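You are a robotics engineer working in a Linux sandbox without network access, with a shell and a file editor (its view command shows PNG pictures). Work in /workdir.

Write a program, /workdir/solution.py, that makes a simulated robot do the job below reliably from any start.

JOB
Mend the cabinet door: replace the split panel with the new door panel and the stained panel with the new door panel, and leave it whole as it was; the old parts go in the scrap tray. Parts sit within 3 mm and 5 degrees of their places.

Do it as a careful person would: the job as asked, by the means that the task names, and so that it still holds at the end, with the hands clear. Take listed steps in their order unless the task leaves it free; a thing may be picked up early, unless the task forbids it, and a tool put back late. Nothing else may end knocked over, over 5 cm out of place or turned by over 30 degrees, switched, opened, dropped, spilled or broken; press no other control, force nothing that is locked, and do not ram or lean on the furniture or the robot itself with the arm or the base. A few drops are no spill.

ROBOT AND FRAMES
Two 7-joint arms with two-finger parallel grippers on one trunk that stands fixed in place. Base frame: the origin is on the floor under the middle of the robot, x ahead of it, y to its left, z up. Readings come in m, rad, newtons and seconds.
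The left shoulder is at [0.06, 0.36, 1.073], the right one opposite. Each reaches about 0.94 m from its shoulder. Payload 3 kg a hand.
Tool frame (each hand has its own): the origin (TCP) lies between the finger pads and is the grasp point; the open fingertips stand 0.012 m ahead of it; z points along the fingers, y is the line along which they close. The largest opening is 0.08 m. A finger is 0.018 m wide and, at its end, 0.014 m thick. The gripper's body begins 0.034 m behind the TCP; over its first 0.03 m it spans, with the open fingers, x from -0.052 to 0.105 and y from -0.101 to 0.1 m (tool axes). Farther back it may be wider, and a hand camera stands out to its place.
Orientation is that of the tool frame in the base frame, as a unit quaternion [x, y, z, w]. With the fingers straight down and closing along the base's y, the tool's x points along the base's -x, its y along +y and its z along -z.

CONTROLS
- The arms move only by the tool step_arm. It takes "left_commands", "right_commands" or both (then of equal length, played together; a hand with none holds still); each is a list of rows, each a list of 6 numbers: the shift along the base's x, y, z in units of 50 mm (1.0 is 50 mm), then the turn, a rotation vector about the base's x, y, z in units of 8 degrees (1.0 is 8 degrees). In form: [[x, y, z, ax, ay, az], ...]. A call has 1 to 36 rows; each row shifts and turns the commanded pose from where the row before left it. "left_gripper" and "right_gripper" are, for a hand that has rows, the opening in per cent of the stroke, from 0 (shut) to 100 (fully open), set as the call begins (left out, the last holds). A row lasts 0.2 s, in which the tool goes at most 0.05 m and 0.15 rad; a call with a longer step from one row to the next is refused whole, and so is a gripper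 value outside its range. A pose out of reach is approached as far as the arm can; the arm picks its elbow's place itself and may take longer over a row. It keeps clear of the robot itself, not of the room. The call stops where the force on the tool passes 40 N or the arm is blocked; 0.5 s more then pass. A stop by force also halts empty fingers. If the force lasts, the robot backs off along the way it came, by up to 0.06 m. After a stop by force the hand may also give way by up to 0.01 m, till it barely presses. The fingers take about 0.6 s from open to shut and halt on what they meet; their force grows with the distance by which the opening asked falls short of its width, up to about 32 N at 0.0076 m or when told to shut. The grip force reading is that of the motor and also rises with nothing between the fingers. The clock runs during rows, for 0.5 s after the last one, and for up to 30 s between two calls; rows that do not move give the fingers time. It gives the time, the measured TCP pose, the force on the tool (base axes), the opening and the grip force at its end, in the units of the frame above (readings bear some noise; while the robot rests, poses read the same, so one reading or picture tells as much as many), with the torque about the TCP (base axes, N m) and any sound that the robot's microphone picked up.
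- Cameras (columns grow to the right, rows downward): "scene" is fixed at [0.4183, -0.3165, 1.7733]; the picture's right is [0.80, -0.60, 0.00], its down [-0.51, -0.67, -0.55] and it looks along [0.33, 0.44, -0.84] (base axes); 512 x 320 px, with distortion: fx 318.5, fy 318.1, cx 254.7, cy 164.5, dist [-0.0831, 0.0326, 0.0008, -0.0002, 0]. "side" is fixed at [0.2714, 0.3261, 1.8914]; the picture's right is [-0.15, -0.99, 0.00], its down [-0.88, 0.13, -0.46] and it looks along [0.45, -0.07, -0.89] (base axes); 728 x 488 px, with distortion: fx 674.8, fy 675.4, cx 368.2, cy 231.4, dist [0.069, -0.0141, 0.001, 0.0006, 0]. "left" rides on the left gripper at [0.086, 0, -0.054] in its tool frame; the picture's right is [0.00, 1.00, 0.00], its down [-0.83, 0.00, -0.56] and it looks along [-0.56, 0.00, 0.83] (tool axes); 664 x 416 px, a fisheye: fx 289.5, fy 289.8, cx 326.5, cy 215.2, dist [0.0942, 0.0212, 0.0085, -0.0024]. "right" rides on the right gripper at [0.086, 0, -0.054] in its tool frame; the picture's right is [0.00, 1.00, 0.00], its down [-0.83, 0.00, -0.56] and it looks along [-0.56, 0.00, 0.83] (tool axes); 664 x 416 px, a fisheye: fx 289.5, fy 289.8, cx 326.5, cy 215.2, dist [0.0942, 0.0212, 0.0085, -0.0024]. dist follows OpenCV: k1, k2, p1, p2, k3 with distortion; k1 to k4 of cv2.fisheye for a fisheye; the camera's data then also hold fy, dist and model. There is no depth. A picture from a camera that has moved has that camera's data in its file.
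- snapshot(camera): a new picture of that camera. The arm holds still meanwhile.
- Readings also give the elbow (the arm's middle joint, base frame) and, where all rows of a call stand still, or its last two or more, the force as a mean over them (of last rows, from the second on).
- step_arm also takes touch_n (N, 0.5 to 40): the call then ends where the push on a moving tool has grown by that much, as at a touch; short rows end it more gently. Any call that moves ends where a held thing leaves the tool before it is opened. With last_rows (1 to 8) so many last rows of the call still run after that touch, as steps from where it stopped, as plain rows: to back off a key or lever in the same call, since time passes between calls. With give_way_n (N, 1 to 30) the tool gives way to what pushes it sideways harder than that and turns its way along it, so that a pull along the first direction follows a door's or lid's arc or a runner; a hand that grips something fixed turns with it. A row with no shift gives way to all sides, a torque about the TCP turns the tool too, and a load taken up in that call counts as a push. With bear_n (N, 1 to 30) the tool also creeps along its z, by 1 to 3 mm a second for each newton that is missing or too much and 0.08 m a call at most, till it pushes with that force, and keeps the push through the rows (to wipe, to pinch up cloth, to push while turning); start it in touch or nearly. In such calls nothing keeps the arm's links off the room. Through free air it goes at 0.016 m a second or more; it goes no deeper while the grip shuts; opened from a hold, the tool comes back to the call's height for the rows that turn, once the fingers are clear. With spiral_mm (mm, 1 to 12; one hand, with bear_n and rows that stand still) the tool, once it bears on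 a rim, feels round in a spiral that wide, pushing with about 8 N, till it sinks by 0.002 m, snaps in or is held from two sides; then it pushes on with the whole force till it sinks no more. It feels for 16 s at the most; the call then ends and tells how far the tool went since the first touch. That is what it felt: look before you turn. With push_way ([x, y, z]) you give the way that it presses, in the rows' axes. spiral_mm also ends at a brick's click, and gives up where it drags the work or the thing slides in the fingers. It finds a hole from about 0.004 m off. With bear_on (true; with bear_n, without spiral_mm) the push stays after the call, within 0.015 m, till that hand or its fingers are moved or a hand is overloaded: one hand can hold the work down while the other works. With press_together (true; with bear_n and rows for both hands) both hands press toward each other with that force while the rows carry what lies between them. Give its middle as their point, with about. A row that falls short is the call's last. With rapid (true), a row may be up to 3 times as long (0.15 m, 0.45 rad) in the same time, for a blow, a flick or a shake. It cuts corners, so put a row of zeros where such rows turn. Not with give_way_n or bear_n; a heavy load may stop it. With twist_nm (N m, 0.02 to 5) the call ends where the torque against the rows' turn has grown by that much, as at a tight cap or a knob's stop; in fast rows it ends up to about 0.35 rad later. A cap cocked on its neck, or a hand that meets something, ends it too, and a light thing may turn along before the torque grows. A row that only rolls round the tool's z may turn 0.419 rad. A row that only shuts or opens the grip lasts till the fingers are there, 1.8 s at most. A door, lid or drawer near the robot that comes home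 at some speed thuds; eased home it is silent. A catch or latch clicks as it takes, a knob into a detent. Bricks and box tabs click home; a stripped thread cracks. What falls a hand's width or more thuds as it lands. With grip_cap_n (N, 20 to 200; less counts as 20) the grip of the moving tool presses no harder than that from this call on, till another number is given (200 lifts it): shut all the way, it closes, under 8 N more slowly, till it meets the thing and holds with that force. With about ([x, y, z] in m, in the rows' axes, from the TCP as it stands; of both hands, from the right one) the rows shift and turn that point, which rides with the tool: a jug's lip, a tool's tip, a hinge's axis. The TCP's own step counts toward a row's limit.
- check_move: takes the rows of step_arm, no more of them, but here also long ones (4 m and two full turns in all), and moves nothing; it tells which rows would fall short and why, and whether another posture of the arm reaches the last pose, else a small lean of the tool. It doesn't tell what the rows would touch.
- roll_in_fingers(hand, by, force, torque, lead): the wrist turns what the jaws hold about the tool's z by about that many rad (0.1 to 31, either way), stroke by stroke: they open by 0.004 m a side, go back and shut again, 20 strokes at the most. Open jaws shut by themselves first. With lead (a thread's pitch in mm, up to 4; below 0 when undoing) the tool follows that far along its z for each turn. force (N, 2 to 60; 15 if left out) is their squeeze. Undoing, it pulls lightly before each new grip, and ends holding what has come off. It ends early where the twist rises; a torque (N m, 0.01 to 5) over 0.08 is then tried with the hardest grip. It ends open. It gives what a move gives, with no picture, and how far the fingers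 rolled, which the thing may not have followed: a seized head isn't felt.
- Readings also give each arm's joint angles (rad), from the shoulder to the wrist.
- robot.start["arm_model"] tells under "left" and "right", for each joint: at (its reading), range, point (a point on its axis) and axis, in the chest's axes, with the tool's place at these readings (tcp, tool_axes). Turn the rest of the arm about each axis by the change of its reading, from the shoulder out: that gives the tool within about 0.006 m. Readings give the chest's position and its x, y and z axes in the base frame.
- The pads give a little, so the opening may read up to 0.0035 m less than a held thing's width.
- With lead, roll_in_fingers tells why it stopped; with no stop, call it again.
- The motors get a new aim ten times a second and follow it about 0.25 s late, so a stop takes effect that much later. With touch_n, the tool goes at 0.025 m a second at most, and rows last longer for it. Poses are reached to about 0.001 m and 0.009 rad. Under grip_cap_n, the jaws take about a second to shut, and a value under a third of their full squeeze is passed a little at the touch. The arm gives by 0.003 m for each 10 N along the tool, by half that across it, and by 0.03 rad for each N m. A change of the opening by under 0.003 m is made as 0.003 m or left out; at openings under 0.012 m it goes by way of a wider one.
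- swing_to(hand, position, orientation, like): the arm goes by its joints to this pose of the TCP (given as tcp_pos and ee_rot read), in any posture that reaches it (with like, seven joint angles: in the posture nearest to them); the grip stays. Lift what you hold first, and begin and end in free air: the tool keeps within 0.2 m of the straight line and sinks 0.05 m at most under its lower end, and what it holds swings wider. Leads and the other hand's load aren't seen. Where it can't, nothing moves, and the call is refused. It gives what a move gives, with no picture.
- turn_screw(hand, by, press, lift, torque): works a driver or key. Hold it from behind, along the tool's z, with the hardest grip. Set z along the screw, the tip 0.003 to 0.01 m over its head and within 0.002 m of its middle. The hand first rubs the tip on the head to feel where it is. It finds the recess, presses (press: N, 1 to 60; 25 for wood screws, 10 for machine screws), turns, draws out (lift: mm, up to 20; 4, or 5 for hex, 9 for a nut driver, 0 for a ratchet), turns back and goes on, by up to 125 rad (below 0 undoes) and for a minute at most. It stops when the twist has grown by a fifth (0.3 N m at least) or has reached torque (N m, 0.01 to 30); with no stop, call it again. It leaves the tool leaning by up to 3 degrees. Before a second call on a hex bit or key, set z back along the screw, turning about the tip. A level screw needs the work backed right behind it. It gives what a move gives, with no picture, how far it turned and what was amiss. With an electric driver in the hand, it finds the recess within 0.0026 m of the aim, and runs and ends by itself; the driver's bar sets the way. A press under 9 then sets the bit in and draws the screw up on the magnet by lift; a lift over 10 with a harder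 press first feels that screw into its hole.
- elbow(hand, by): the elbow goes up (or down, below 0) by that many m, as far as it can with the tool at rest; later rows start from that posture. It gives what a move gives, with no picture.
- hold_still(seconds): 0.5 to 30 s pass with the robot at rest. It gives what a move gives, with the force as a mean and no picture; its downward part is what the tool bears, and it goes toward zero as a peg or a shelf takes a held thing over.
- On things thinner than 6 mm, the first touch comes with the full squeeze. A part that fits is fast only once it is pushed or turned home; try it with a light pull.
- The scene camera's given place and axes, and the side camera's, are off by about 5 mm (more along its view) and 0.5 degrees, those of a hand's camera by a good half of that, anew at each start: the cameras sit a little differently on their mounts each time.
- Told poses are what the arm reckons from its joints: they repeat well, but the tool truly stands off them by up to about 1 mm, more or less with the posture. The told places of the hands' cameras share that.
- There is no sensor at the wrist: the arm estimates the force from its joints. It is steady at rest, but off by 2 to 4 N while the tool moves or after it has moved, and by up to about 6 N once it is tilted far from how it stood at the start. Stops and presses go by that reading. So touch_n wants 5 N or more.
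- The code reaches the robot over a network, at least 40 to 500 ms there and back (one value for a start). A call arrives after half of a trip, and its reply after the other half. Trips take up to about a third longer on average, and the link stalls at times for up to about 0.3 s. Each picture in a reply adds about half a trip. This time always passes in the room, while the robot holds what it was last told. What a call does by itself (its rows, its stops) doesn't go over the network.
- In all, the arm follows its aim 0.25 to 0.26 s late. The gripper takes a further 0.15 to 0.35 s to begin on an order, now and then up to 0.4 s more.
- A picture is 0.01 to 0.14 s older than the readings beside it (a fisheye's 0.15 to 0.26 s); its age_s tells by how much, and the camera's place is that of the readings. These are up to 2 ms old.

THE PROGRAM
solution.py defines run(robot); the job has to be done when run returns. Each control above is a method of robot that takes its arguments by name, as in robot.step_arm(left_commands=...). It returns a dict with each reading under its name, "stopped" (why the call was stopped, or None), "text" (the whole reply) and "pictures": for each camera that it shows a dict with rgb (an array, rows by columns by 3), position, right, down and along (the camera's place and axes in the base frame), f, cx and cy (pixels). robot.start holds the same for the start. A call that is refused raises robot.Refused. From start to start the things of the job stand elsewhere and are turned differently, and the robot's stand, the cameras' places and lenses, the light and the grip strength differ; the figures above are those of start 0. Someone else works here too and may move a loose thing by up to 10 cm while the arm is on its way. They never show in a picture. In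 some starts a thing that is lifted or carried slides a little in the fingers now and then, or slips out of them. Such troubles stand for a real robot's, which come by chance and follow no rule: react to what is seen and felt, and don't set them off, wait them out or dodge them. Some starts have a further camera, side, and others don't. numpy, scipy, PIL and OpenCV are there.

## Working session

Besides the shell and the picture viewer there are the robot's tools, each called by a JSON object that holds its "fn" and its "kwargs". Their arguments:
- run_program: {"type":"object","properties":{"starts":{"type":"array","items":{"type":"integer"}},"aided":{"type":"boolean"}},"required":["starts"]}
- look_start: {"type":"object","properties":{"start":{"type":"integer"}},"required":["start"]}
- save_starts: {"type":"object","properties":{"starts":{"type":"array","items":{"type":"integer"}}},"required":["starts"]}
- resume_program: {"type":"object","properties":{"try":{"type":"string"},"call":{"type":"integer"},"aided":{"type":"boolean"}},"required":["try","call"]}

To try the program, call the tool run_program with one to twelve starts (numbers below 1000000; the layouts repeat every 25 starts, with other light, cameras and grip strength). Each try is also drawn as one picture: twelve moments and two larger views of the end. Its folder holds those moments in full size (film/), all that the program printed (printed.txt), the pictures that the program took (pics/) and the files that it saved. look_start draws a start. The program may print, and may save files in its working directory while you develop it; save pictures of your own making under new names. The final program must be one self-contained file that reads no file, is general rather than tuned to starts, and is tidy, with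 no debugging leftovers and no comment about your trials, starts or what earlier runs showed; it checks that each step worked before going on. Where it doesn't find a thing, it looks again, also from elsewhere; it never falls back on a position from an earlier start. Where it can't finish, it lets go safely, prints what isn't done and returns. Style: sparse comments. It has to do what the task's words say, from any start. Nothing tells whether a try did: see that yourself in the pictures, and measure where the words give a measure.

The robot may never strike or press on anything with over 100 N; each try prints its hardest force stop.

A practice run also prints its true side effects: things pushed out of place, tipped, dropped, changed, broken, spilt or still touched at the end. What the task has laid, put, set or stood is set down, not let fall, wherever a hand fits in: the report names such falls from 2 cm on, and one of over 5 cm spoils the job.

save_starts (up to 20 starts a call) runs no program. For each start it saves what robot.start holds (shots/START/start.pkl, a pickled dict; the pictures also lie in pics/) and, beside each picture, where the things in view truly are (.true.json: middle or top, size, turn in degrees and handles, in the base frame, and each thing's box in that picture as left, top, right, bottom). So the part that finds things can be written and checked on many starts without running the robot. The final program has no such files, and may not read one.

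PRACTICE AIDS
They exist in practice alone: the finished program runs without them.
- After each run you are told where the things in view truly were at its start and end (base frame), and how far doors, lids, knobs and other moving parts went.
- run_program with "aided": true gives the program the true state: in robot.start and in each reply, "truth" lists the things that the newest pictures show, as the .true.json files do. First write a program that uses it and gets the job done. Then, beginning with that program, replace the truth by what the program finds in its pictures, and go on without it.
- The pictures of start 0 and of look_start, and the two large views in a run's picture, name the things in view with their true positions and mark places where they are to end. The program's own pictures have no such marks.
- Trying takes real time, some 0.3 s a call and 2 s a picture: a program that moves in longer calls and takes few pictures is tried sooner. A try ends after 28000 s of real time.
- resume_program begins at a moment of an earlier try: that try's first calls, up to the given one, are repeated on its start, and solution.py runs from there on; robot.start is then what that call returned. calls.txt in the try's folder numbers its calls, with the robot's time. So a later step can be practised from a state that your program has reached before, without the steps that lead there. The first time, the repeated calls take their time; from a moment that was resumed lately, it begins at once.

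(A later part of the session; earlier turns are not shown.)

{"fn": "run_program", "kwargs": {"starts": [48,55,56,52,59,58,36,37,38,39,40,41]}}

```text
start 48: the program ran to its end; ended at 469 s after 212 calls; force stops 0; side effects: none; picture: runs/030_start48/film.png
truly, at the start (base frame, m): door rail middle [0.71, 0.24, 0.911], turned -90.0 degrees; door panel middle [0.722, 0.499, 0.802], turned -79.0 degrees; door panel middle [0.781, 0.51, 0.802], turned -79.0 degrees; door panel middle [0.71, 0.139, 0.841], turned -90.0 degrees; walnut peg middle [0.7, 0.399, 0.911], turned -90.0 degrees; walnut peg middle [0.7, 0.081, 0.911], turned -90.0 degrees; split panel middle [0.71, 0.341, 0.841], turned -90.0 degrees; stained panel middle [0.71, 0.24, 0.841], turned -90.0 degrees; scrap tray inside top [0.684, -0.081, 0.746], turned -96.0 degrees; scrap tray middle [0.684, -0.081, 0.757], turned -96.0 degrees; panelled door frame middle [0.71, 0.24, 0.842], turned -90.0 degrees
truly, at the end (base frame, m): door rail middle [0.71, 0.239, 0.911], turned -90.0 degrees; door panel middle [0.71, 0.34, 0.841], turned 90.0 degrees; door panel middle [0.71, 0.239, 0.841], turned -90.0 degrees; door panel middle [0.71, 0.139, 0.841], turned -90.0 degrees; walnut peg middle [0.7, 0.398, 0.911], turned -90.0 degrees; walnut peg middle [0.7, 0.08, 0.911], turned -90.0 degrees; split panel middle [0.702, -0.082, 0.752], turned 81.0 degrees; stained panel middle [0.707, -0.137, 0.759], turned -96.0 degrees; scrap tray inside top [0.684, -0.081, 0.746], turned -96.0 degrees; panelled door frame middle [0.71, 0.239, 0.842], turned -90.0 degrees; panel stand middle [0.751, 0.504, 0.764], turned -79.0 degrees; scrap tray middle [0.684, -0.081, 0.757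], turned -96.0 degrees

start 55: the program ran to its end; ended at 461 s after 205 calls; force stops 0; side effects: none; picture: runs/030_start55/film.png
truly, at the start (base frame, m): door rail middle [0.71, 0.29, 0.911], turned -90.0 degrees; door panel middle [0.639, 0.554, 0.802], turned -78.0 degrees; door panel middle [0.698, 0.566, 0.802], turned -78.0 degrees; door panel middle [0.71, 0.189, 0.841], turned -90.0 degrees; walnut peg middle [0.7, 0.449, 0.911], turned -90.0 degrees; walnut peg middle [0.7, 0.131, 0.911], turned -90.0 degrees; split panel middle [0.71, 0.391, 0.841], turned -90.0 degrees; stained panel middle [0.71, 0.29, 0.841], turned -90.0 degrees; scrap tray inside top [0.789, -0.047, 0.746], turned -75.0 degrees; panel stand middle [0.668, 0.56, 0.764], turned -78.0 degrees; panelled door frame middle [0.71, 0.29, 0.842], turned -90.0 degrees
truly, at the end (base frame, m): door rail middle [0.71, 0.29, 0.911], turned -90.0 degrees; door panel middle [0.71, 0.391, 0.841], turned 90.0 degrees; door panel middle [0.71, 0.29, 0.841], turned -90.0 degrees; door panel middle [0.71, 0.189, 0.841], turned -90.0 degrees; walnut peg middle [0.7, 0.449, 0.911], turned -90.0 degrees; walnut peg middle [0.7, 0.131, 0.911], turned -90.0 degrees; split panel middle [0.81, -0.04, 0.752], turned 101.0 degrees; stained panel middle [0.802, 0.017, 0.758], turned -76.0 degrees; scrap tray inside top [0.789, -0.047, 0.746], turned -75.0 degrees; panelled door frame middle [0.71, 0.29, 0.842], turned -90.0 degrees; panel stand middle [0.669, 0.56, 0.764], turned -78.0 degrees

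start 56: the program ran to its end; ended at 480 s after 205 calls; force stops 0; side effects: none; picture: runs/030_start56/film.png
truly, at the start (base frame, m): door rail middle [0.71, 0.29, 0.911], turned -90.0 degrees; door panel middle [0.646, 0.574, 0.802], turned -61.0 degrees; door panel middle [0.698, 0.603, 0.802], turned -61.0 degrees; door panel middle [0.71, 0.189, 0.841], turned -90.0 degrees; walnut peg middle [0.7, 0.449, 0.911], turned -90.0 degrees; walnut peg middle [0.7, 0.131, 0.911], turned -90.0 degrees; split panel middle [0.71, 0.391, 0.841], turned -90.0 degrees; stained panel middle [0.71, 0.29, 0.841], turned -90.0 degrees; scrap tray inside top [0.692, -0.076, 0.746], turned -73.0 degrees; scrap tray middle [0.692, -0.076, 0.757], turned -73.0 degrees; leaflet middle [0.951, -0.02, 0.873], turned -83.0 degrees; panelled door frame middle [0.71, 0.29, 0.842], turned -90.0 degrees
truly, at the end (base frame, m): door rail middle [0.71, 0.29, 0.911], turned -90.0 degrees; door panel middle [0.71, 0.391, 0.841], turned 90.0 degrees; door panel middle [0.71, 0.29, 0.841], turned -90.0 degrees; door panel middle [0.71, 0.189, 0.841], turned -90.0 degrees; walnut peg middle [0.7, 0.449, 0.911], turned -90.0 degrees; walnut peg middle [0.7, 0.131, 0.911], turned -90.0 degrees; split panel middle [0.699, -0.024, 0.752], turned 104.0 degrees; stained panel middle [0.728, -0.096, 0.754], turned -74.0 degrees; scrap tray inside top [0.692, -0.076, 0.746], turned -73.0 degrees; panelled door frame middle [0.71, 0.29, 0.842], turned -90.0 degrees; panel stand middle [0.672, 0.588, 0.764], turned -61.0 degrees

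start 52: the program ran to its end; ended at 447 s after 210 calls; force stops 0; side effects: none; picture: runs/030_start52/film.png
truly, at the start (base frame, m): door rail middle [0.71, 0.29, 0.911], turned -90.0 degrees; door panel middle [0.688, 0.573, 0.802], turned -105.0 degrees; door panel middle [0.746, 0.557, 0.802], turned -105.0 degrees; door panel middle [0.71, 0.189, 0.841], turned -90.0 degrees; walnut peg middle [0.7, 0.449, 0.911], turned -90.0 degrees; walnut peg middle [0.7, 0.131, 0.911], turned -90.0 degrees; split panel middle [0.71, 0.391, 0.841], turned -90.0 degrees; stained panel middle [0.71, 0.29, 0.841], turned -90.0 degrees; scrap tray inside top [0.702, -0.037, 0.746], turned -107.0 degrees; scrap tray middle [0.702, -0.037, 0.757], turned -107.0 degrees
truly, at the end (base frame, m): door rail middle [0.71, 0.289, 0.911], turned -90.0 degrees; door panel middle [0.709, 0.39, 0.841], turned 90.0 degrees; door panel middle [0.71, 0.289, 0.841], turned -90.0 degrees; door panel middle [0.71, 0.189, 0.841], turned -90.0 degrees; walnut peg middle [0.7, 0.448, 0.911], turned -90.0 degrees; walnut peg middle [0.699, 0.13, 0.911], turned -90.0 degrees; split panel middle [0.719, -0.041, 0.752], turned 70.0 degrees; stained panel middle [0.714, -0.099, 0.758], turned -107.0 degrees; scrap tray inside top [0.702, -0.037, 0.746], turned -107.0 degrees; panelled door frame middle [0.71, 0.289, 0.842], turned -90.0 degrees; panel stand middle [0.717, 0.565, 0.764], turned -105.0 degrees; scrap tray middle [0.702, -0.037, 0.757], turned -107.0 degrees

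start 59: the program ran to its end; ended at 154 s after 76 calls; force stops 0; side effects: none; picture: runs/030_start59/film.png
truly, at the start (base frame, m): door rail middle [0.71, 0.24, 0.911], turned -90.0 degrees; door panel middle [0.622, 0.544, 0.802], turned -60.0 degrees; door panel middle [0.674, 0.573, 0.802], turned -60.0 degrees; door panel middle [0.71, 0.139, 0.841], turned -90.0 degrees; walnut peg middle [0.7, 0.399, 0.911], turned -90.0 degrees; walnut peg middle [0.7, 0.081, 0.911], turned -90.0 degrees; split panel middle [0.71, 0.341, 0.841], turned -90.0 degrees; stained panel middle [0.71, 0.24, 0.841], turned -90.0 degrees; scrap tray inside top [0.792, -0.088, 0.746], turned -82.0 degrees; scrap tray middle [0.792, -0.088, 0.757], turned -82.0 degrees; panelled door frame middle [0.71, 0.24, 0.842], turned -90.0 degrees; panel stand middle [0.648, 0.558, 0.764], turned -60.0 degrees
truly, at the end (base frame, m): 
Stopped because a part lies where the fingers cannot take it. Not done: scrap the split panel, fit the first new panel, scrap the stained panel, fit the second new panel, put the rail back, put the first peg back, put the second peg back, check the door.

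start 58: the program ran to its end; ended at 454 s after 208 calls; force stops 0; side effects: none; picture: runs/030_start58/film.png
truly, at the start (base frame, m): door rail middle [0.71, 0.24, 0.911], turned -90.0 degrees; door panel middle [0.792, 0.558, 0.802], turned -111.0 degrees; door panel middle [0.848, 0.536, 0.802], turned -111.0 degrees; door panel middle [0.71, 0.139, 0.841], turned -90.0 degrees; walnut peg middle [0.7, 0.399, 0.911], turned -90.0 degrees; walnut peg middle [0.7, 0.081, 0.911], turned -90.0 degrees; split panel middle [0.71, 0.341, 0.841], turned -90.0 degrees; stained panel middle [0.71, 0.24, 0.841], turned -90.0 degrees; scrap tray inside top [0.732, -0.105, 0.746], turned -77.0 degrees; scrap tray middle [0.732, -0.105, 0.757], turned -77.0 degrees; panelled door frame middle [0.71, 0.24, 0.842], turned -90.0 degrees
truly, at the end (base frame, m): door rail middle [0.71, 0.239, 0.911], turned -90.0 degrees; door panel middle [0.709, 0.341, 0.841], turned 90.0 degrees; door panel middle [0.71, 0.24, 0.841], turned -90.0 degrees; door panel middle [0.71, 0.139, 0.841], turned -90.0 degrees; walnut peg middle [0.7, 0.399, 0.911], turned -90.0 degrees; walnut peg middle [0.7, 0.081, 0.911], turned -90.0 degrees; split panel middle [0.748, -0.101, 0.752], turned 100.0 degrees; stained panel middle [0.748, -0.041, 0.758], turned -77.0 degrees; scrap tray inside top [0.732, -0.105, 0.746], turned -77.0 degrees; panelled door frame middle [0.71, 0.24, 0.842], turned -90.0 degrees

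start 36: the program ran to its end; ended at 171 s after 81 calls; force stops 0; side effects: none; picture: runs/030_start36/film.png
truly, at the start (base frame, m): door rail middle [0.71, 0.29, 0.911], turned -90.0 degrees; door panel middle [0.697, 0.601, 0.802], turned -108.0 degrees; door panel middle [0.754, 0.582, 0.802], turned -108.0 degrees; door panel middle [0.71, 0.189, 0.841], turned -90.0 degrees; walnut peg middle [0.7, 0.449, 0.911], turned -90.0 degrees; walnut peg middle [0.7, 0.131, 0.911], turned -90.0 degrees; split panel middle [0.71, 0.391, 0.841], turned -90.0 degrees; stained panel middle [0.71, 0.29, 0.841], turned -90.0 degrees; scrap tray inside top [0.699, -0.091, 0.746], turned -113.0 degrees; panelled door frame middle [0.71, 0.29, 0.842], turned -90.0 degrees; panel stand middle [0.726, 0.592, 0.764], turned -108.0 degrees
truly, at the end (base frame, m): 
Stopped because a part lies where the fingers cannot take it. Not done: scrap the split panel, fit the first new panel, scrap the stained panel, fit the second new panel, put the rail back, put the first peg back, put the second peg back, check the door.

start 37: the program ran to its end; ended at 522 s after 212 calls; force stops 0; side effects: none; picture: runs/030_start37/film.png
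truly, at the start (base frame, m): door rail middle [0.71, 0.29, 0.911], turned -90.0 degrees; door panel middle [0.71, 0.595, 0.802], turned -112.0 degrees; door panel middle [0.766, 0.573, 0.802], turned -112.0 degrees; door panel middle [0.71, 0.189, 0.841], turned -90.0 degrees; walnut peg middle [0.7, 0.449, 0.911], turned -90.0 degrees; walnut peg middle [0.7, 0.131, 0.911], turned -90.0 degrees; split panel middle [0.71, 0.391, 0.841], turned -90.0 degrees; stained panel middle [0.71, 0.29, 0.841], turned -90.0 degrees; scrap tray inside top [0.739, -0.066, 0.746], turned -80.0 degrees; scrap tray middle [0.739, -0.066, 0.757], turned -80.0 degrees
truly, at the end (base frame, m): door rail middle [0.71, 0.289, 0.911], turned -90.0 degrees; door panel middle [0.71, 0.39, 0.841], turned 90.0 degrees; door panel middle [0.71, 0.288, 0.841], turned -90.0 degrees; door panel middle [0.709, 0.188, 0.841], turned -90.0 degrees; walnut peg middle [0.7, 0.448, 0.911], turned -90.0 degrees; walnut peg middle [0.7, 0.13, 0.911], turned -90.0 degrees; split panel middle [0.758, -0.017, 0.752], turned 97.0 degrees; stained panel middle [0.772, -0.092, 0.755], turned -81.0 degrees; scrap tray inside top [0.739, -0.065, 0.746], turned -80.0 degrees; panelled door frame middle [0.71, 0.289, 0.842], turned -90.0 degrees; panel stand middle [0.738, 0.584, 0.764], turned -112.0 degrees

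start 38: the program ran to its end; ended at 521 s after 206 calls; force stops 0; side effects: none; picture: runs/030_start38/film.png
truly, at the start (base frame, m): door rail middle [0.71, 0.29, 0.911], turned -90.0 degrees; door panel middle [0.658, 0.568, 0.802], turned -88.0 degrees; door panel middle [0.718, 0.571, 0.802], turned -88.0 degrees; door panel middle [0.71, 0.189, 0.841], turned -90.0 degrees; walnut peg middle [0.7, 0.449, 0.911], turned -90.0 degrees; walnut peg middle [0.7, 0.131, 0.911], turned -90.0 degrees; split panel middle [0.71, 0.391, 0.841], turned -90.0 degrees; stained panel middle [0.71, 0.29, 0.841], turned -90.0 degrees; scrap tray inside top [0.666, -0.094, 0.746], turned -91.0 degrees; scrap tray middle [0.666, -0.094, 0.757], turned -91.0 degrees
truly, at the end (base frame, m): door rail middle [0.709, 0.289, 0.911], turned -90.0 degrees; door panel middle [0.71, 0.39, 0.841], turned 90.0 degrees; door panel middle [0.71, 0.288, 0.841], turned -90.0 degrees; door panel middle [0.71, 0.188, 0.841], turned -90.0 degrees; walnut peg middle [0.7, 0.448, 0.911], turned -90.0 degrees; walnut peg middle [0.7, 0.13, 0.911], turned -90.0 degrees; split panel middle [0.69, -0.047, 0.752], turned 87.0 degrees; stained panel middle [0.694, -0.125, 0.754], turned -90.0 degrees; scrap tray inside top [0.666, -0.094, 0.746], turned -91.0 degrees; panelled door frame middle [0.71, 0.289, 0.842], turned -90.0 degrees; panel stand middle [0.687, 0.57, 0.764], turned -88.0 degrees

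start 39: the program ran to its end; ended at 539 s after 211 calls; force stops 0; side effects: none; picture: runs/030_start39/film.png
truly, at the start (base frame, m): door rail middle [0.71, 0.29, 0.911], turned -90.0 degrees; door panel middle [0.678, 0.647, 0.802], turned -114.0 degrees; door panel middle [0.733, 0.623, 0.802], turned -114.0 degrees; door panel middle [0.71, 0.189, 0.841], turned -90.0 degrees; walnut peg middle [0.7, 0.449, 0.911], turned -90.0 degrees; walnut peg middle [0.7, 0.131, 0.911], turned -90.0 degrees; split panel middle [0.71, 0.391, 0.841], turned -90.0 degrees; stained panel middle [0.71, 0.29, 0.841], turned -90.0 degrees; scrap tray inside top [0.682, -0.075, 0.746], turned -99.0 degrees; scrap tray middle [0.682, -0.075, 0.757], turned -99.0 degrees
truly, at the end (base frame, m): door rail middle [0.71, 0.29, 0.911], turned -90.0 degrees; door panel middle [0.71, 0.391, 0.841], turned 90.0 degrees; door panel middle [0.71, 0.29, 0.841], turned -90.0 degrees; door panel middle [0.71, 0.189, 0.841], turned -90.0 degrees; walnut peg middle [0.7, 0.449, 0.911], turned -90.0 degrees; walnut peg middle [0.7, 0.131, 0.911], turned 90.0 degrees; split panel middle [0.715, -0.034, 0.752], turned 79.0 degrees; stained panel middle [0.705, -0.109, 0.755], turned -99.0 degrees; scrap tray inside top [0.682, -0.075, 0.746], turned -99.0 degrees; panelled door frame middle [0.71, 0.29, 0.842], turned -90.0 degrees; panel stand middle [0.706, 0.635, 0.764], turned -115.0 degrees

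start 40: the program ran to its end; ended at 448 s after 209 calls; force stops 0; side effects: none; picture: runs/030_start40/film.png
truly, at the start (base frame, m): door rail middle [0.71, 0.29, 0.911], turned -90.0 degrees; door panel middle [0.701, 0.554, 0.802], turned -80.0 degrees; door panel middle [0.76, 0.564, 0.802], turned -80.0 degrees; door panel middle [0.71, 0.189, 0.841], turned -90.0 degrees; walnut peg middle [0.7, 0.449, 0.911], turned -90.0 degrees; walnut peg middle [0.7, 0.131, 0.911], turned -90.0 degrees; split panel middle [0.71, 0.391, 0.841], turned -90.0 degrees; stained panel middle [0.71, 0.29, 0.841], turned -90.0 degrees; scrap tray inside top [0.76, -0.095, 0.746], turned -98.0 degrees
truly, at the end (base frame, m): door rail middle [0.709, 0.291, 0.911], turned -90.0 degrees; door panel middle [0.71, 0.392, 0.841], turned 90.0 degrees; door panel middle [0.71, 0.291, 0.841], turned -90.0 degrees; door panel middle [0.71, 0.19, 0.841], turned -90.0 degrees; walnut peg middle [0.7, 0.45, 0.911], turned -90.0 degrees; walnut peg middle [0.7, 0.132, 0.911], turned -90.0 degrees; split panel middle [0.793, -0.054, 0.752], turned 79.0 degrees; stained panel middle [0.784, -0.127, 0.755], turned -98.0 degrees; scrap tray inside top [0.76, -0.095, 0.746], turned -98.0 degrees; panelled door frame middle [0.71, 0.291, 0.842], turned -90.0 degrees; panel stand middle [0.731, 0.559, 0.764], turned -80.0 degrees

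start 41: the program ran to its end; ended at 523 s after 205 calls; force stops 0; side effects: none; picture: runs/030_start41/film.png
truly, at the start (base frame, m): door rail middle [0.71, 0.29, 0.911], turned -90.0 degrees; door panel middle [0.607, 0.59, 0.802], turned -92.0 degrees; door panel middle [0.667, 0.588, 0.802], turned -92.0 degrees; door panel middle [0.71, 0.189, 0.841], turned -90.0 degrees; walnut peg middle [0.7, 0.449, 0.911], turned -90.0 degrees; walnut peg middle [0.7, 0.131, 0.911], turned -90.0 degrees; split panel middle [0.71, 0.391, 0.841], turned -90.0 degrees; stained panel middle [0.71, 0.29, 0.841], turned -90.0 degrees; scrap tray inside top [0.725, -0.094, 0.746], turned -66.0 degrees; panel stand middle [0.637, 0.589, 0.764], turned -92.0 degrees; scrap tray middle [0.725, -0.094, 0.757], turned -66.0 degrees
truly, at the end (base frame, m): door rail middle [0.71, 0.291, 0.911], turned -90.0 degrees; door panel middle [0.71, 0.392, 0.841], turned 90.0 degrees; door panel middle [0.71, 0.292, 0.841], turned -90.0 degrees; door panel middle [0.71, 0.19, 0.841], turned -90.0 degrees; walnut peg middle [0.7, 0.45, 0.911], turned -90.0 degrees; walnut peg middle [0.7, 0.132, 0.911], turned -90.0 degrees; split panel middle [0.729, -0.04, 0.752], turned 109.0 degrees; stained panel middle [0.754, -0.088, 0.759], turned -66.0 degrees; scrap tray inside top [0.725, -0.094, 0.746], turned -66.0 degrees; panelled door frame middle [0.71, 0.291, 0.842], turned -90.0 degrees; panel stand middle [0.638, 0.589, 0.764], turned -92.0 degrees
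```

```bash
cd /workdir && ./sumlog.sh runs/030_start59 | tail -25; echo; ./sumlog.sh runs/030_start36 | tail -25; cat brief.sh; cat sumlog.sh
```

```text
== runs/030_start59

== runs/030_start36
#!/bin/bash
# compact lines per run
for r in "$@"; do echo "== $r $(cat runs/$r/printed.txt | head -3 | cut -c1-120 | tr '\n' ' ')"; awk '/^#/{n=$1; if($0~/passed its limit|held thing/) print "  ",n,"FORCE/LOST",$3; next} /^(MISS|DROP)/{print "  ",n,$0} /^snap/{s=s substr($2,1,1)} /^peg out/{s=s " " $4 " "} /^feed/{f=f " " $3} /^gauge/{if(!g||$2<g)g=$2} /^match (set|tray)/{if(!ms||$3<ms)ms=$3; next} /^match/{if(!m||$3<m)m=$3} /^seated/{if(!se||$2<se)se=$2} /^locate (brown|red|pale)/{print "  ",n,$0} END{print "   pegs",s,"| short",f,"| min gauge",g,"match",m,"set",ms,"seated",se}' runs/$r/log.txt | sed 's/  */ /g' | cut -c1-200; done
#!/bin/bash
# compact summary of run logs
for r in "$@"; do echo "== $r"; awk '/^#/{n=$1; if ($0~/stopped|heard|fell|lost|left the/ && $0!~/heard: (pop|snap) *$/) {sub(/stopped in row [0-9]+ \((left|right) hand\): the force on the tool changed.*/,"TOUCH"); sub(/<persist:[0-9]+/,""); print}; next} /^(eye|locate|spare|peg in door)/{next} {print n, $0}' runs/$r/log.txt | cut -c1-170 | sed 's/  */ /g'; cat runs/$r/printed.txt | head -5; doneawk: fatal: cannot open file `runs/runs/030_start59/log.txt' for reading: No such file or directory
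cat: runs/runs/030_start59/printed.txt: No such file or directory
awk: fatal: cannot open file `runs/runs/030_start36/log.txt' for reading: No such file or directory
cat: runs/runs/030_start36/printed.txt: No such file or directory
```

View /workdir/runs/030_start59/film.png

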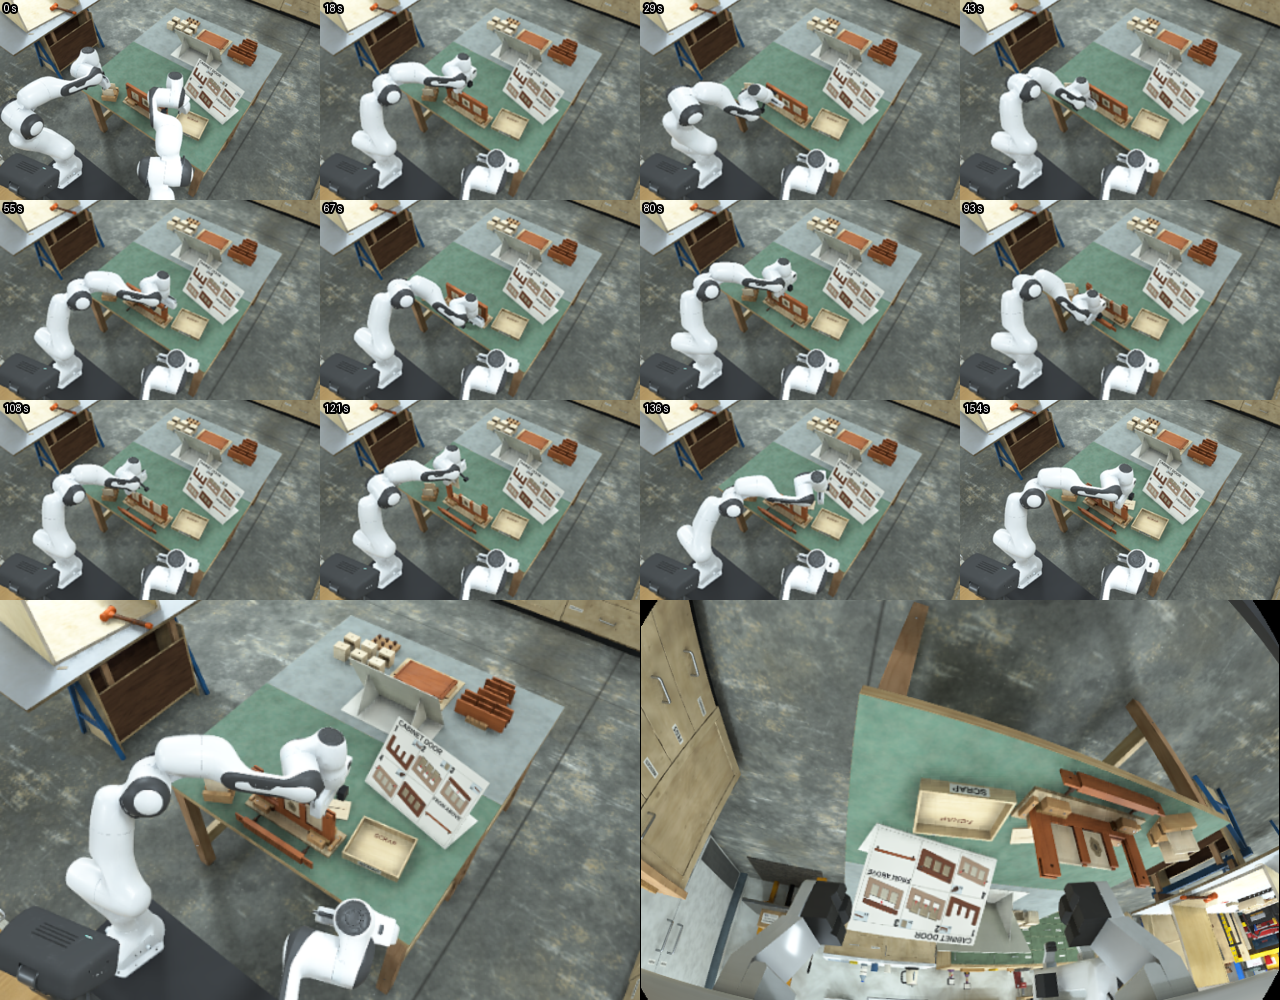

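View /workdir/runs/030_start36/film.png

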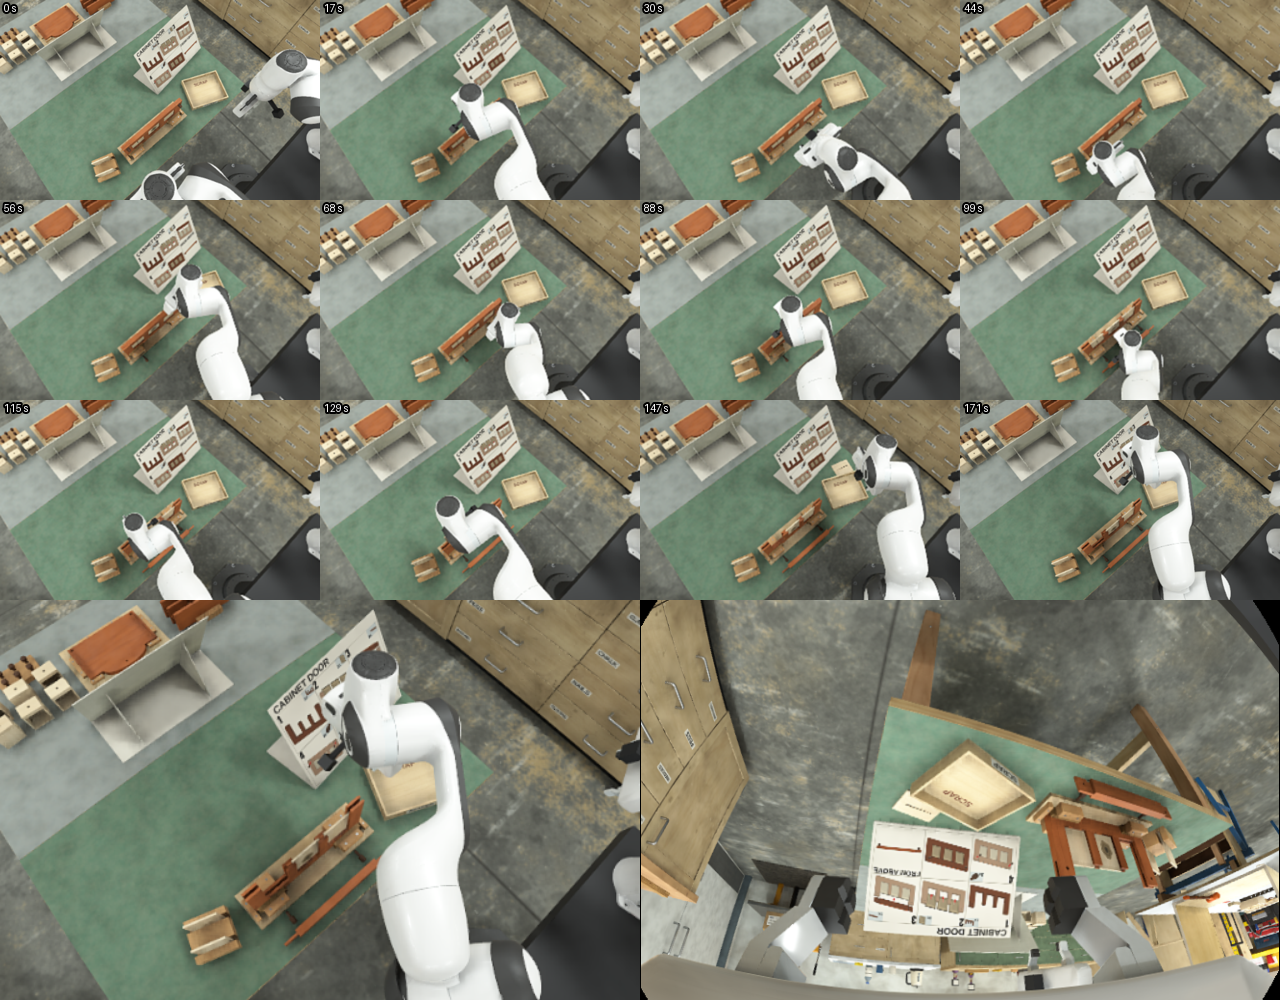

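```bash
cd /workdir && for r in 030_start59 030_start36; do grep -n "" runs/$r/log.txt | awk -F: '{ $1=""; print }' | tail -32 | cut -c1-210 | sed 's/  */ /g'; echo; done; ./brief.sh 030_start{48,55,56,52,58,37,38,39,40,41}
```

```text
 #45 82s travel 586<grasp 989<pick 1003 l [0.7104, 0.24, 0.9462] F [0.0, -0.3, 0.0] g 0.0432
 #46 85s grasp 990<pick 1003<lift_rail 1140 l [0.7109, 0.2394, 0.9067] F [0.0, -0.8, -0.8] g 0.0432
 #47 87s grip 601<grasp 991<pick 1003 l [0.7108, 0.2395, 0.9067] F [-0.6, -0.6, -0.7] g 0.0209
 #48 89s shove 1009<pick 1004<lift_rail 1140 l [0.7101, 0.2396, 0.9729] F [-0.7, -1.6, -1.9] g 0.0209
 #49 93s travel 586<go 734<bring 1015 l [0.5869, 0.24, 0.7918] F [0.8, -0.9, -2.7] g 0.0209
 gauge 0.78 [-0.1 0. 0.1 -0.1 -0. -0. ]
 #51 95s set_down 1049<lift_rail 1141<persist 1099 l [0.5875, 0.2401, 0.7668] F [1.0, -0.5, -0.4] g 0.0209
 #52 96s set_down 1050<lift_rail 1141<persist 1099 l [0.5872, 0.2402, 0.7568] F [1.9, -0.4, -0.9] g 0.0209
 #53 98s grip 601<let_go 1022<set_down 1055 l [0.5872, 0.2402, 0.7567] F [1.6, -0.9, 1.1] g 0.043
 #54 100s travel 586<let_go 1023<set_down 1055 l [0.5869, 0.2403, 0.8165] F [1.0, -1.5, 0.0] g 0.043
 match set 0.92 [ 0.1 -0.7 -0.1 0. 0. 0.1]
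 #56 108s travel 586<go 734<approach 867 l [0.7102, 0.3223, 0.9344] F [0.8, -1.7, -0.7] g 0.034
 #57 109s travel 586<go 734<approach 867 l [0.7107, 0.3215, 0.9334] F [1.1, -0.5, -0.5] g 0.034
 match red 1 0.9 0.0
 grip [ -0. -20. 27.5 0. 0. 180. ] 0.012
 #59 110s travel 586<grasp 989<pick 1003 l [0.7105, 0.3213, 0.9082] F [0.9, -1.0, 0.1] g 0.034
 #60 113s grasp 990<pick 1003<scrap 1201 l [0.7111, 0.3215, 0.8688] F [0.4, 0.1, -0.8] g 0.034
 #61 115s grip 601<grasp 991<pick 1003 l [0.711, 0.3216, 0.8686] F [-0.4, -0.1, -0.5] g 0.012
 #62 121s shove 1009<pick 1004<scrap 1201 l [0.7112, 0.3215, 1.0336] F [1.6, -1.4, -1.6] g 0.012
 #63 122s travel 586<go 734<bring 1015 l [0.7105, 0.321, 1.0336] F [1.8, -1.1, -1.7] g 0.012
 #64 125s travel 586<inspect 910<scrap 1203 r [0.5301, 0.1211, 1.1208] F [-2.2, -2.1, -3.8] g 0.08
 #67 128s travel 586<inspect 912<scrap 1203 r [0.3605, -0.2598, 1.1205] F [-1.1, 1.7, -0.8] g 0.08
 gauge 0.76 [ 0.1 -0.6 0.1 0.3 0.1 -0. ]
 locate scrap 0.033 [58. 24. 6. 0. 0. -0.] 0.7
 #68 134s travel 586<go 734<approach 867 l [0.7892, 0.0073, 1.0488] F [-0.7, -0.5, -0.3] g 0.0 heard thud stopped in row 25 (left hand) the held thing left the tool; the commanded pose is now the measured one
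 #69 136s go 736<approach 867<scrap 1204 l [0.7895, 0.007, 1.0782] F [-0.8, -0.6, -0.8] g 0.0
 MISS scrap a part slipped out of the fingers
 #70 138s travel 586<go 734<hunt 852 l [0.6096, -0.0054, 1.0393] F [0.3, -1.7, -0.8] g 0.08
 #72 141s travel 586<go 734<hunt 852 l [0.6287, -0.1058, 1.0387] F [1.7, -1.3, 0.9] g 0.08
 #74 147s travel 586<go 734<hunt 852 l [0.6595, 0.0437, 1.0388] F [-0.4, -1.5, -0.1] g 0.08
 locate pale 3 0.93 [846.1 147. 745.5 48.6 80.3 -54.1]
 #76 154s travel 586<stand_down 1084<mend 1371 l [0.6594, 0.0431, 1.0802] F [0.1, -0.3, -0.8] g 0.08

 #50 94s travel 586<go 734<bring 1015 l [0.5869, 0.2899, 0.7914] F [1.4, -0.3, 0.6] g 0.0211
 gauge 0.77 [ 0.2 -0. 0.5 -0.2 0.1 -0. ]
 #52 96s set_down 1049<lift_rail 1141<persist 1099 l [0.5877, 0.2898, 0.7659] F [0.6, 1.7, 0.1] g 0.0211
 #53 97s set_down 1050<lift_rail 1141<persist 1099 l [0.5872, 0.2895, 0.7561] F [0.9, 1.7, 0.2] g 0.0211
 #54 99s grip 601<let_go 1022<set_down 1055 l [0.5872, 0.2895, 0.7561] F [0.7, -0.3, -0.2] g 0.0429
 #55 101s travel 586<let_go 1023<set_down 1055 l [0.5869, 0.2896, 0.8158] F [1.1, -0.2, 0.5] g 0.0429
 match set 0.92 [-0.2 -0.7 -0.2 0. 0. 0.3]
 #57 109s travel 586<go 734<approach 867 l [0.71, 0.3721, 0.9338] F [-0.4, 1.0, 1.3] g 0.034
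 match red 1 0.5 0.0
 grip [ -0. -20. 27.5 0. 0. 180. ] 0.012
 #59 110s travel 586<grasp 989<pick 1003 l [0.7101, 0.3718, 0.9091] F [0.4, 1.1, 1.7] g 0.034
 #60 113s grasp 990<pick 1003<scrap 1201 l [0.71, 0.3722, 0.8677] F [0.7, 0.2, 1.2] g 0.034
 #61 115s grip 601<grasp 991<pick 1003 l [0.7101, 0.3723, 0.8678] F [0.6, 0.7, 1.1] g 0.0119
 #62 121s shove 1009<pick 1004<scrap 1201 l [0.7094, 0.3721, 1.0368] F [0.5, 0.7, -1.0] g 0.0119
 #63 122s travel 586<go 734<bring 1015 l [0.7107, 0.371, 1.0324] F [1.2, 0.7, 0.7] g 0.0119
 #64 126s travel 586<inspect 910<scrap 1203 r [0.5308, 0.1697, 1.12] F [-2.5, 0.2, 0.9] g 0.0799
 #67 129s travel 586<inspect 912<scrap 1203 r [0.3591, -0.2599, 1.1199] F [0.5, 3.0, 1.1] g 0.0799
 #68 130s travel 586<inspect 912<scrap 1203 r [0.3601, -0.2605, 1.1203] F [-0.7, 0.3, -0.2] g 0.0799
 gauge 0.85 [-0. -0.8 2.2 -0.1 -0.1 -0.2]
 locate scrap 0.033 [58. 47. 6. 0. 0. -0.] 0.7
 #69 135s travel 586<go 734<approach 867 l [0.7295, 0.1339, 1.0628] F [-0.6, 2.3, -0.9] g 0.0119
 #70 138s travel 586<go 734<approach 867 l [0.7424, -0.0326, 1.0625] F [0.2, 3.9, 0.9] g 0.0 heard thud stopped in row 13 (left hand) the held thing left the tool; the commanded pose is now the measured one
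 #71 139s go 736<approach 867<scrap 1204 l [0.7423, -0.0322, 1.0925] F [-1.8, 3.5, -2.2] g 0.0
 MISS scrap a part slipped out of the fingers
 #72 144s travel 586<go 734<hunt 852 l [0.61, 0.0401, 1.0403] F [1.7, -1.0, 0.5] g 0.0799
 #74 147s travel 586<go 734<hunt 852 l [0.6304, -0.06, 1.0402] F [0.6, 1.7, 1.0] g 0.0799
 #76 153s travel 586<go 734<hunt 852 l [0.661, 0.0893, 1.041] F [0.6, -0.4, 0.1] g 0.0799
 #77 154s travel 586<go 734<hunt 852 l [0.6602, 0.0902, 1.0391] F [1.3, 1.2, 2.2] g 0.0799
 locate pale 3 0.52 [884. 65. 789.5 97.9 36.6 -8.9]
 #79 164s travel 586<go 734<hunt 852 l [0.7596, 0.0893, 1.0387] F [1.3, 1.7, 0.4] g 0.0799
 locate pale 4 0.92 [ 809.3 -189.2 745.7 82. 62.8 -77.3]
 #81 171s travel 586<stand_down 1084<mend 1371 l [0.7602, 0.0898, 1.0801] F [0.6, 1.9, -0.2] g 0.0799

== 030_start48 
 #201 MISS fit_peg a peg does not go home
 pegs 0.2 0.1 F -5.4 T 0.3 F -4.2 F -2.1 -2.3 T 0.3 | short -0.1 0.8 -0.5 1.5 0.9 | min gauge 0.71 match 0.8 set 0.79 seated 0.76
== 030_start55 
 pegs 0.0 0.0 F -4.5 T 0.1 F -2.4 T 0.2 | short 0.2 0.9 -0.2 1.7 -0.2 | min gauge 0.67 match 0.71 set 0.67 seated 0.7
== 030_start56 
 pegs 0.1 0.3 F -2.6 T 0.3 F -1.8 T 0.7 | short 0.9 3.1 -0.0 2.1 0.1 | min gauge 0.65 match 0.81 set 0.82 seated 0.74
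== 030_start52 
 pegs 0.3 0.2 F -1.6 T 0.6 F -4.3 T -0.5 | short 0.2 0.4 -0.1 0.7 0.4 | min gauge 0.67 match 0.76 set 0.76 seated 0.76
== 030_start58 
 pegs 0.2 -0.3 F -4.5 T 0.3 F -1.7 T 0.4 | short 0.3 2.7 0.2 2.0 0.3 | min gauge 0.71 match 0.79 set 0.68 seated 0.76
== 030_start37 
 #187 locate brown 1 0.88 [600.2 242. 747.2 0. 0. 7.6]
 pegs 0.1 0.3 F -4.7 T 0.2 F -0.8 F 0.6 | short 0.8 0.4 -0.6 0.8 -0.4 | min gauge 0.73 match 0.85 set 0.78 seated 0.74
== 030_start38 
 pegs 0.3 0.1 T 0.2 F 0.6 F -2.6 T 0.6 | short 0.1 0.3 -0.2 1.5 0.4 | min gauge 0.73 match 0.8 set 0.7 seated 0.72
== 030_start39 
 #186 locate brown 1 0.84 [579.1 145.7 746.7 0. 0. 38.5]
 pegs 0.1 -0.0 F -4.8 T 0.2 F -2.2 T 0.3 | short 0.5 1.9 -0.4 2.1 0.2 | min gauge 0.7 match 0.87 set 0.78 seated 0.76
== 030_start40 
 pegs 0.1 -0.1 F -4.5 T 0.4 F -4.3 T 0.5 | short 1.4 3.5 0.8 2.9 0.2 | min gauge 0.71 match 0.8 set 0.8 seated 0.66
== 030_start41 
 pegs 0.2 0.2 F -4.4 T 0.3 F -4.5 T 0.5 | short 0.9 1.0 -0.0 1.8 0.1 | min gauge 0.62 match 0.8 set 0.78 seated 0.76
```

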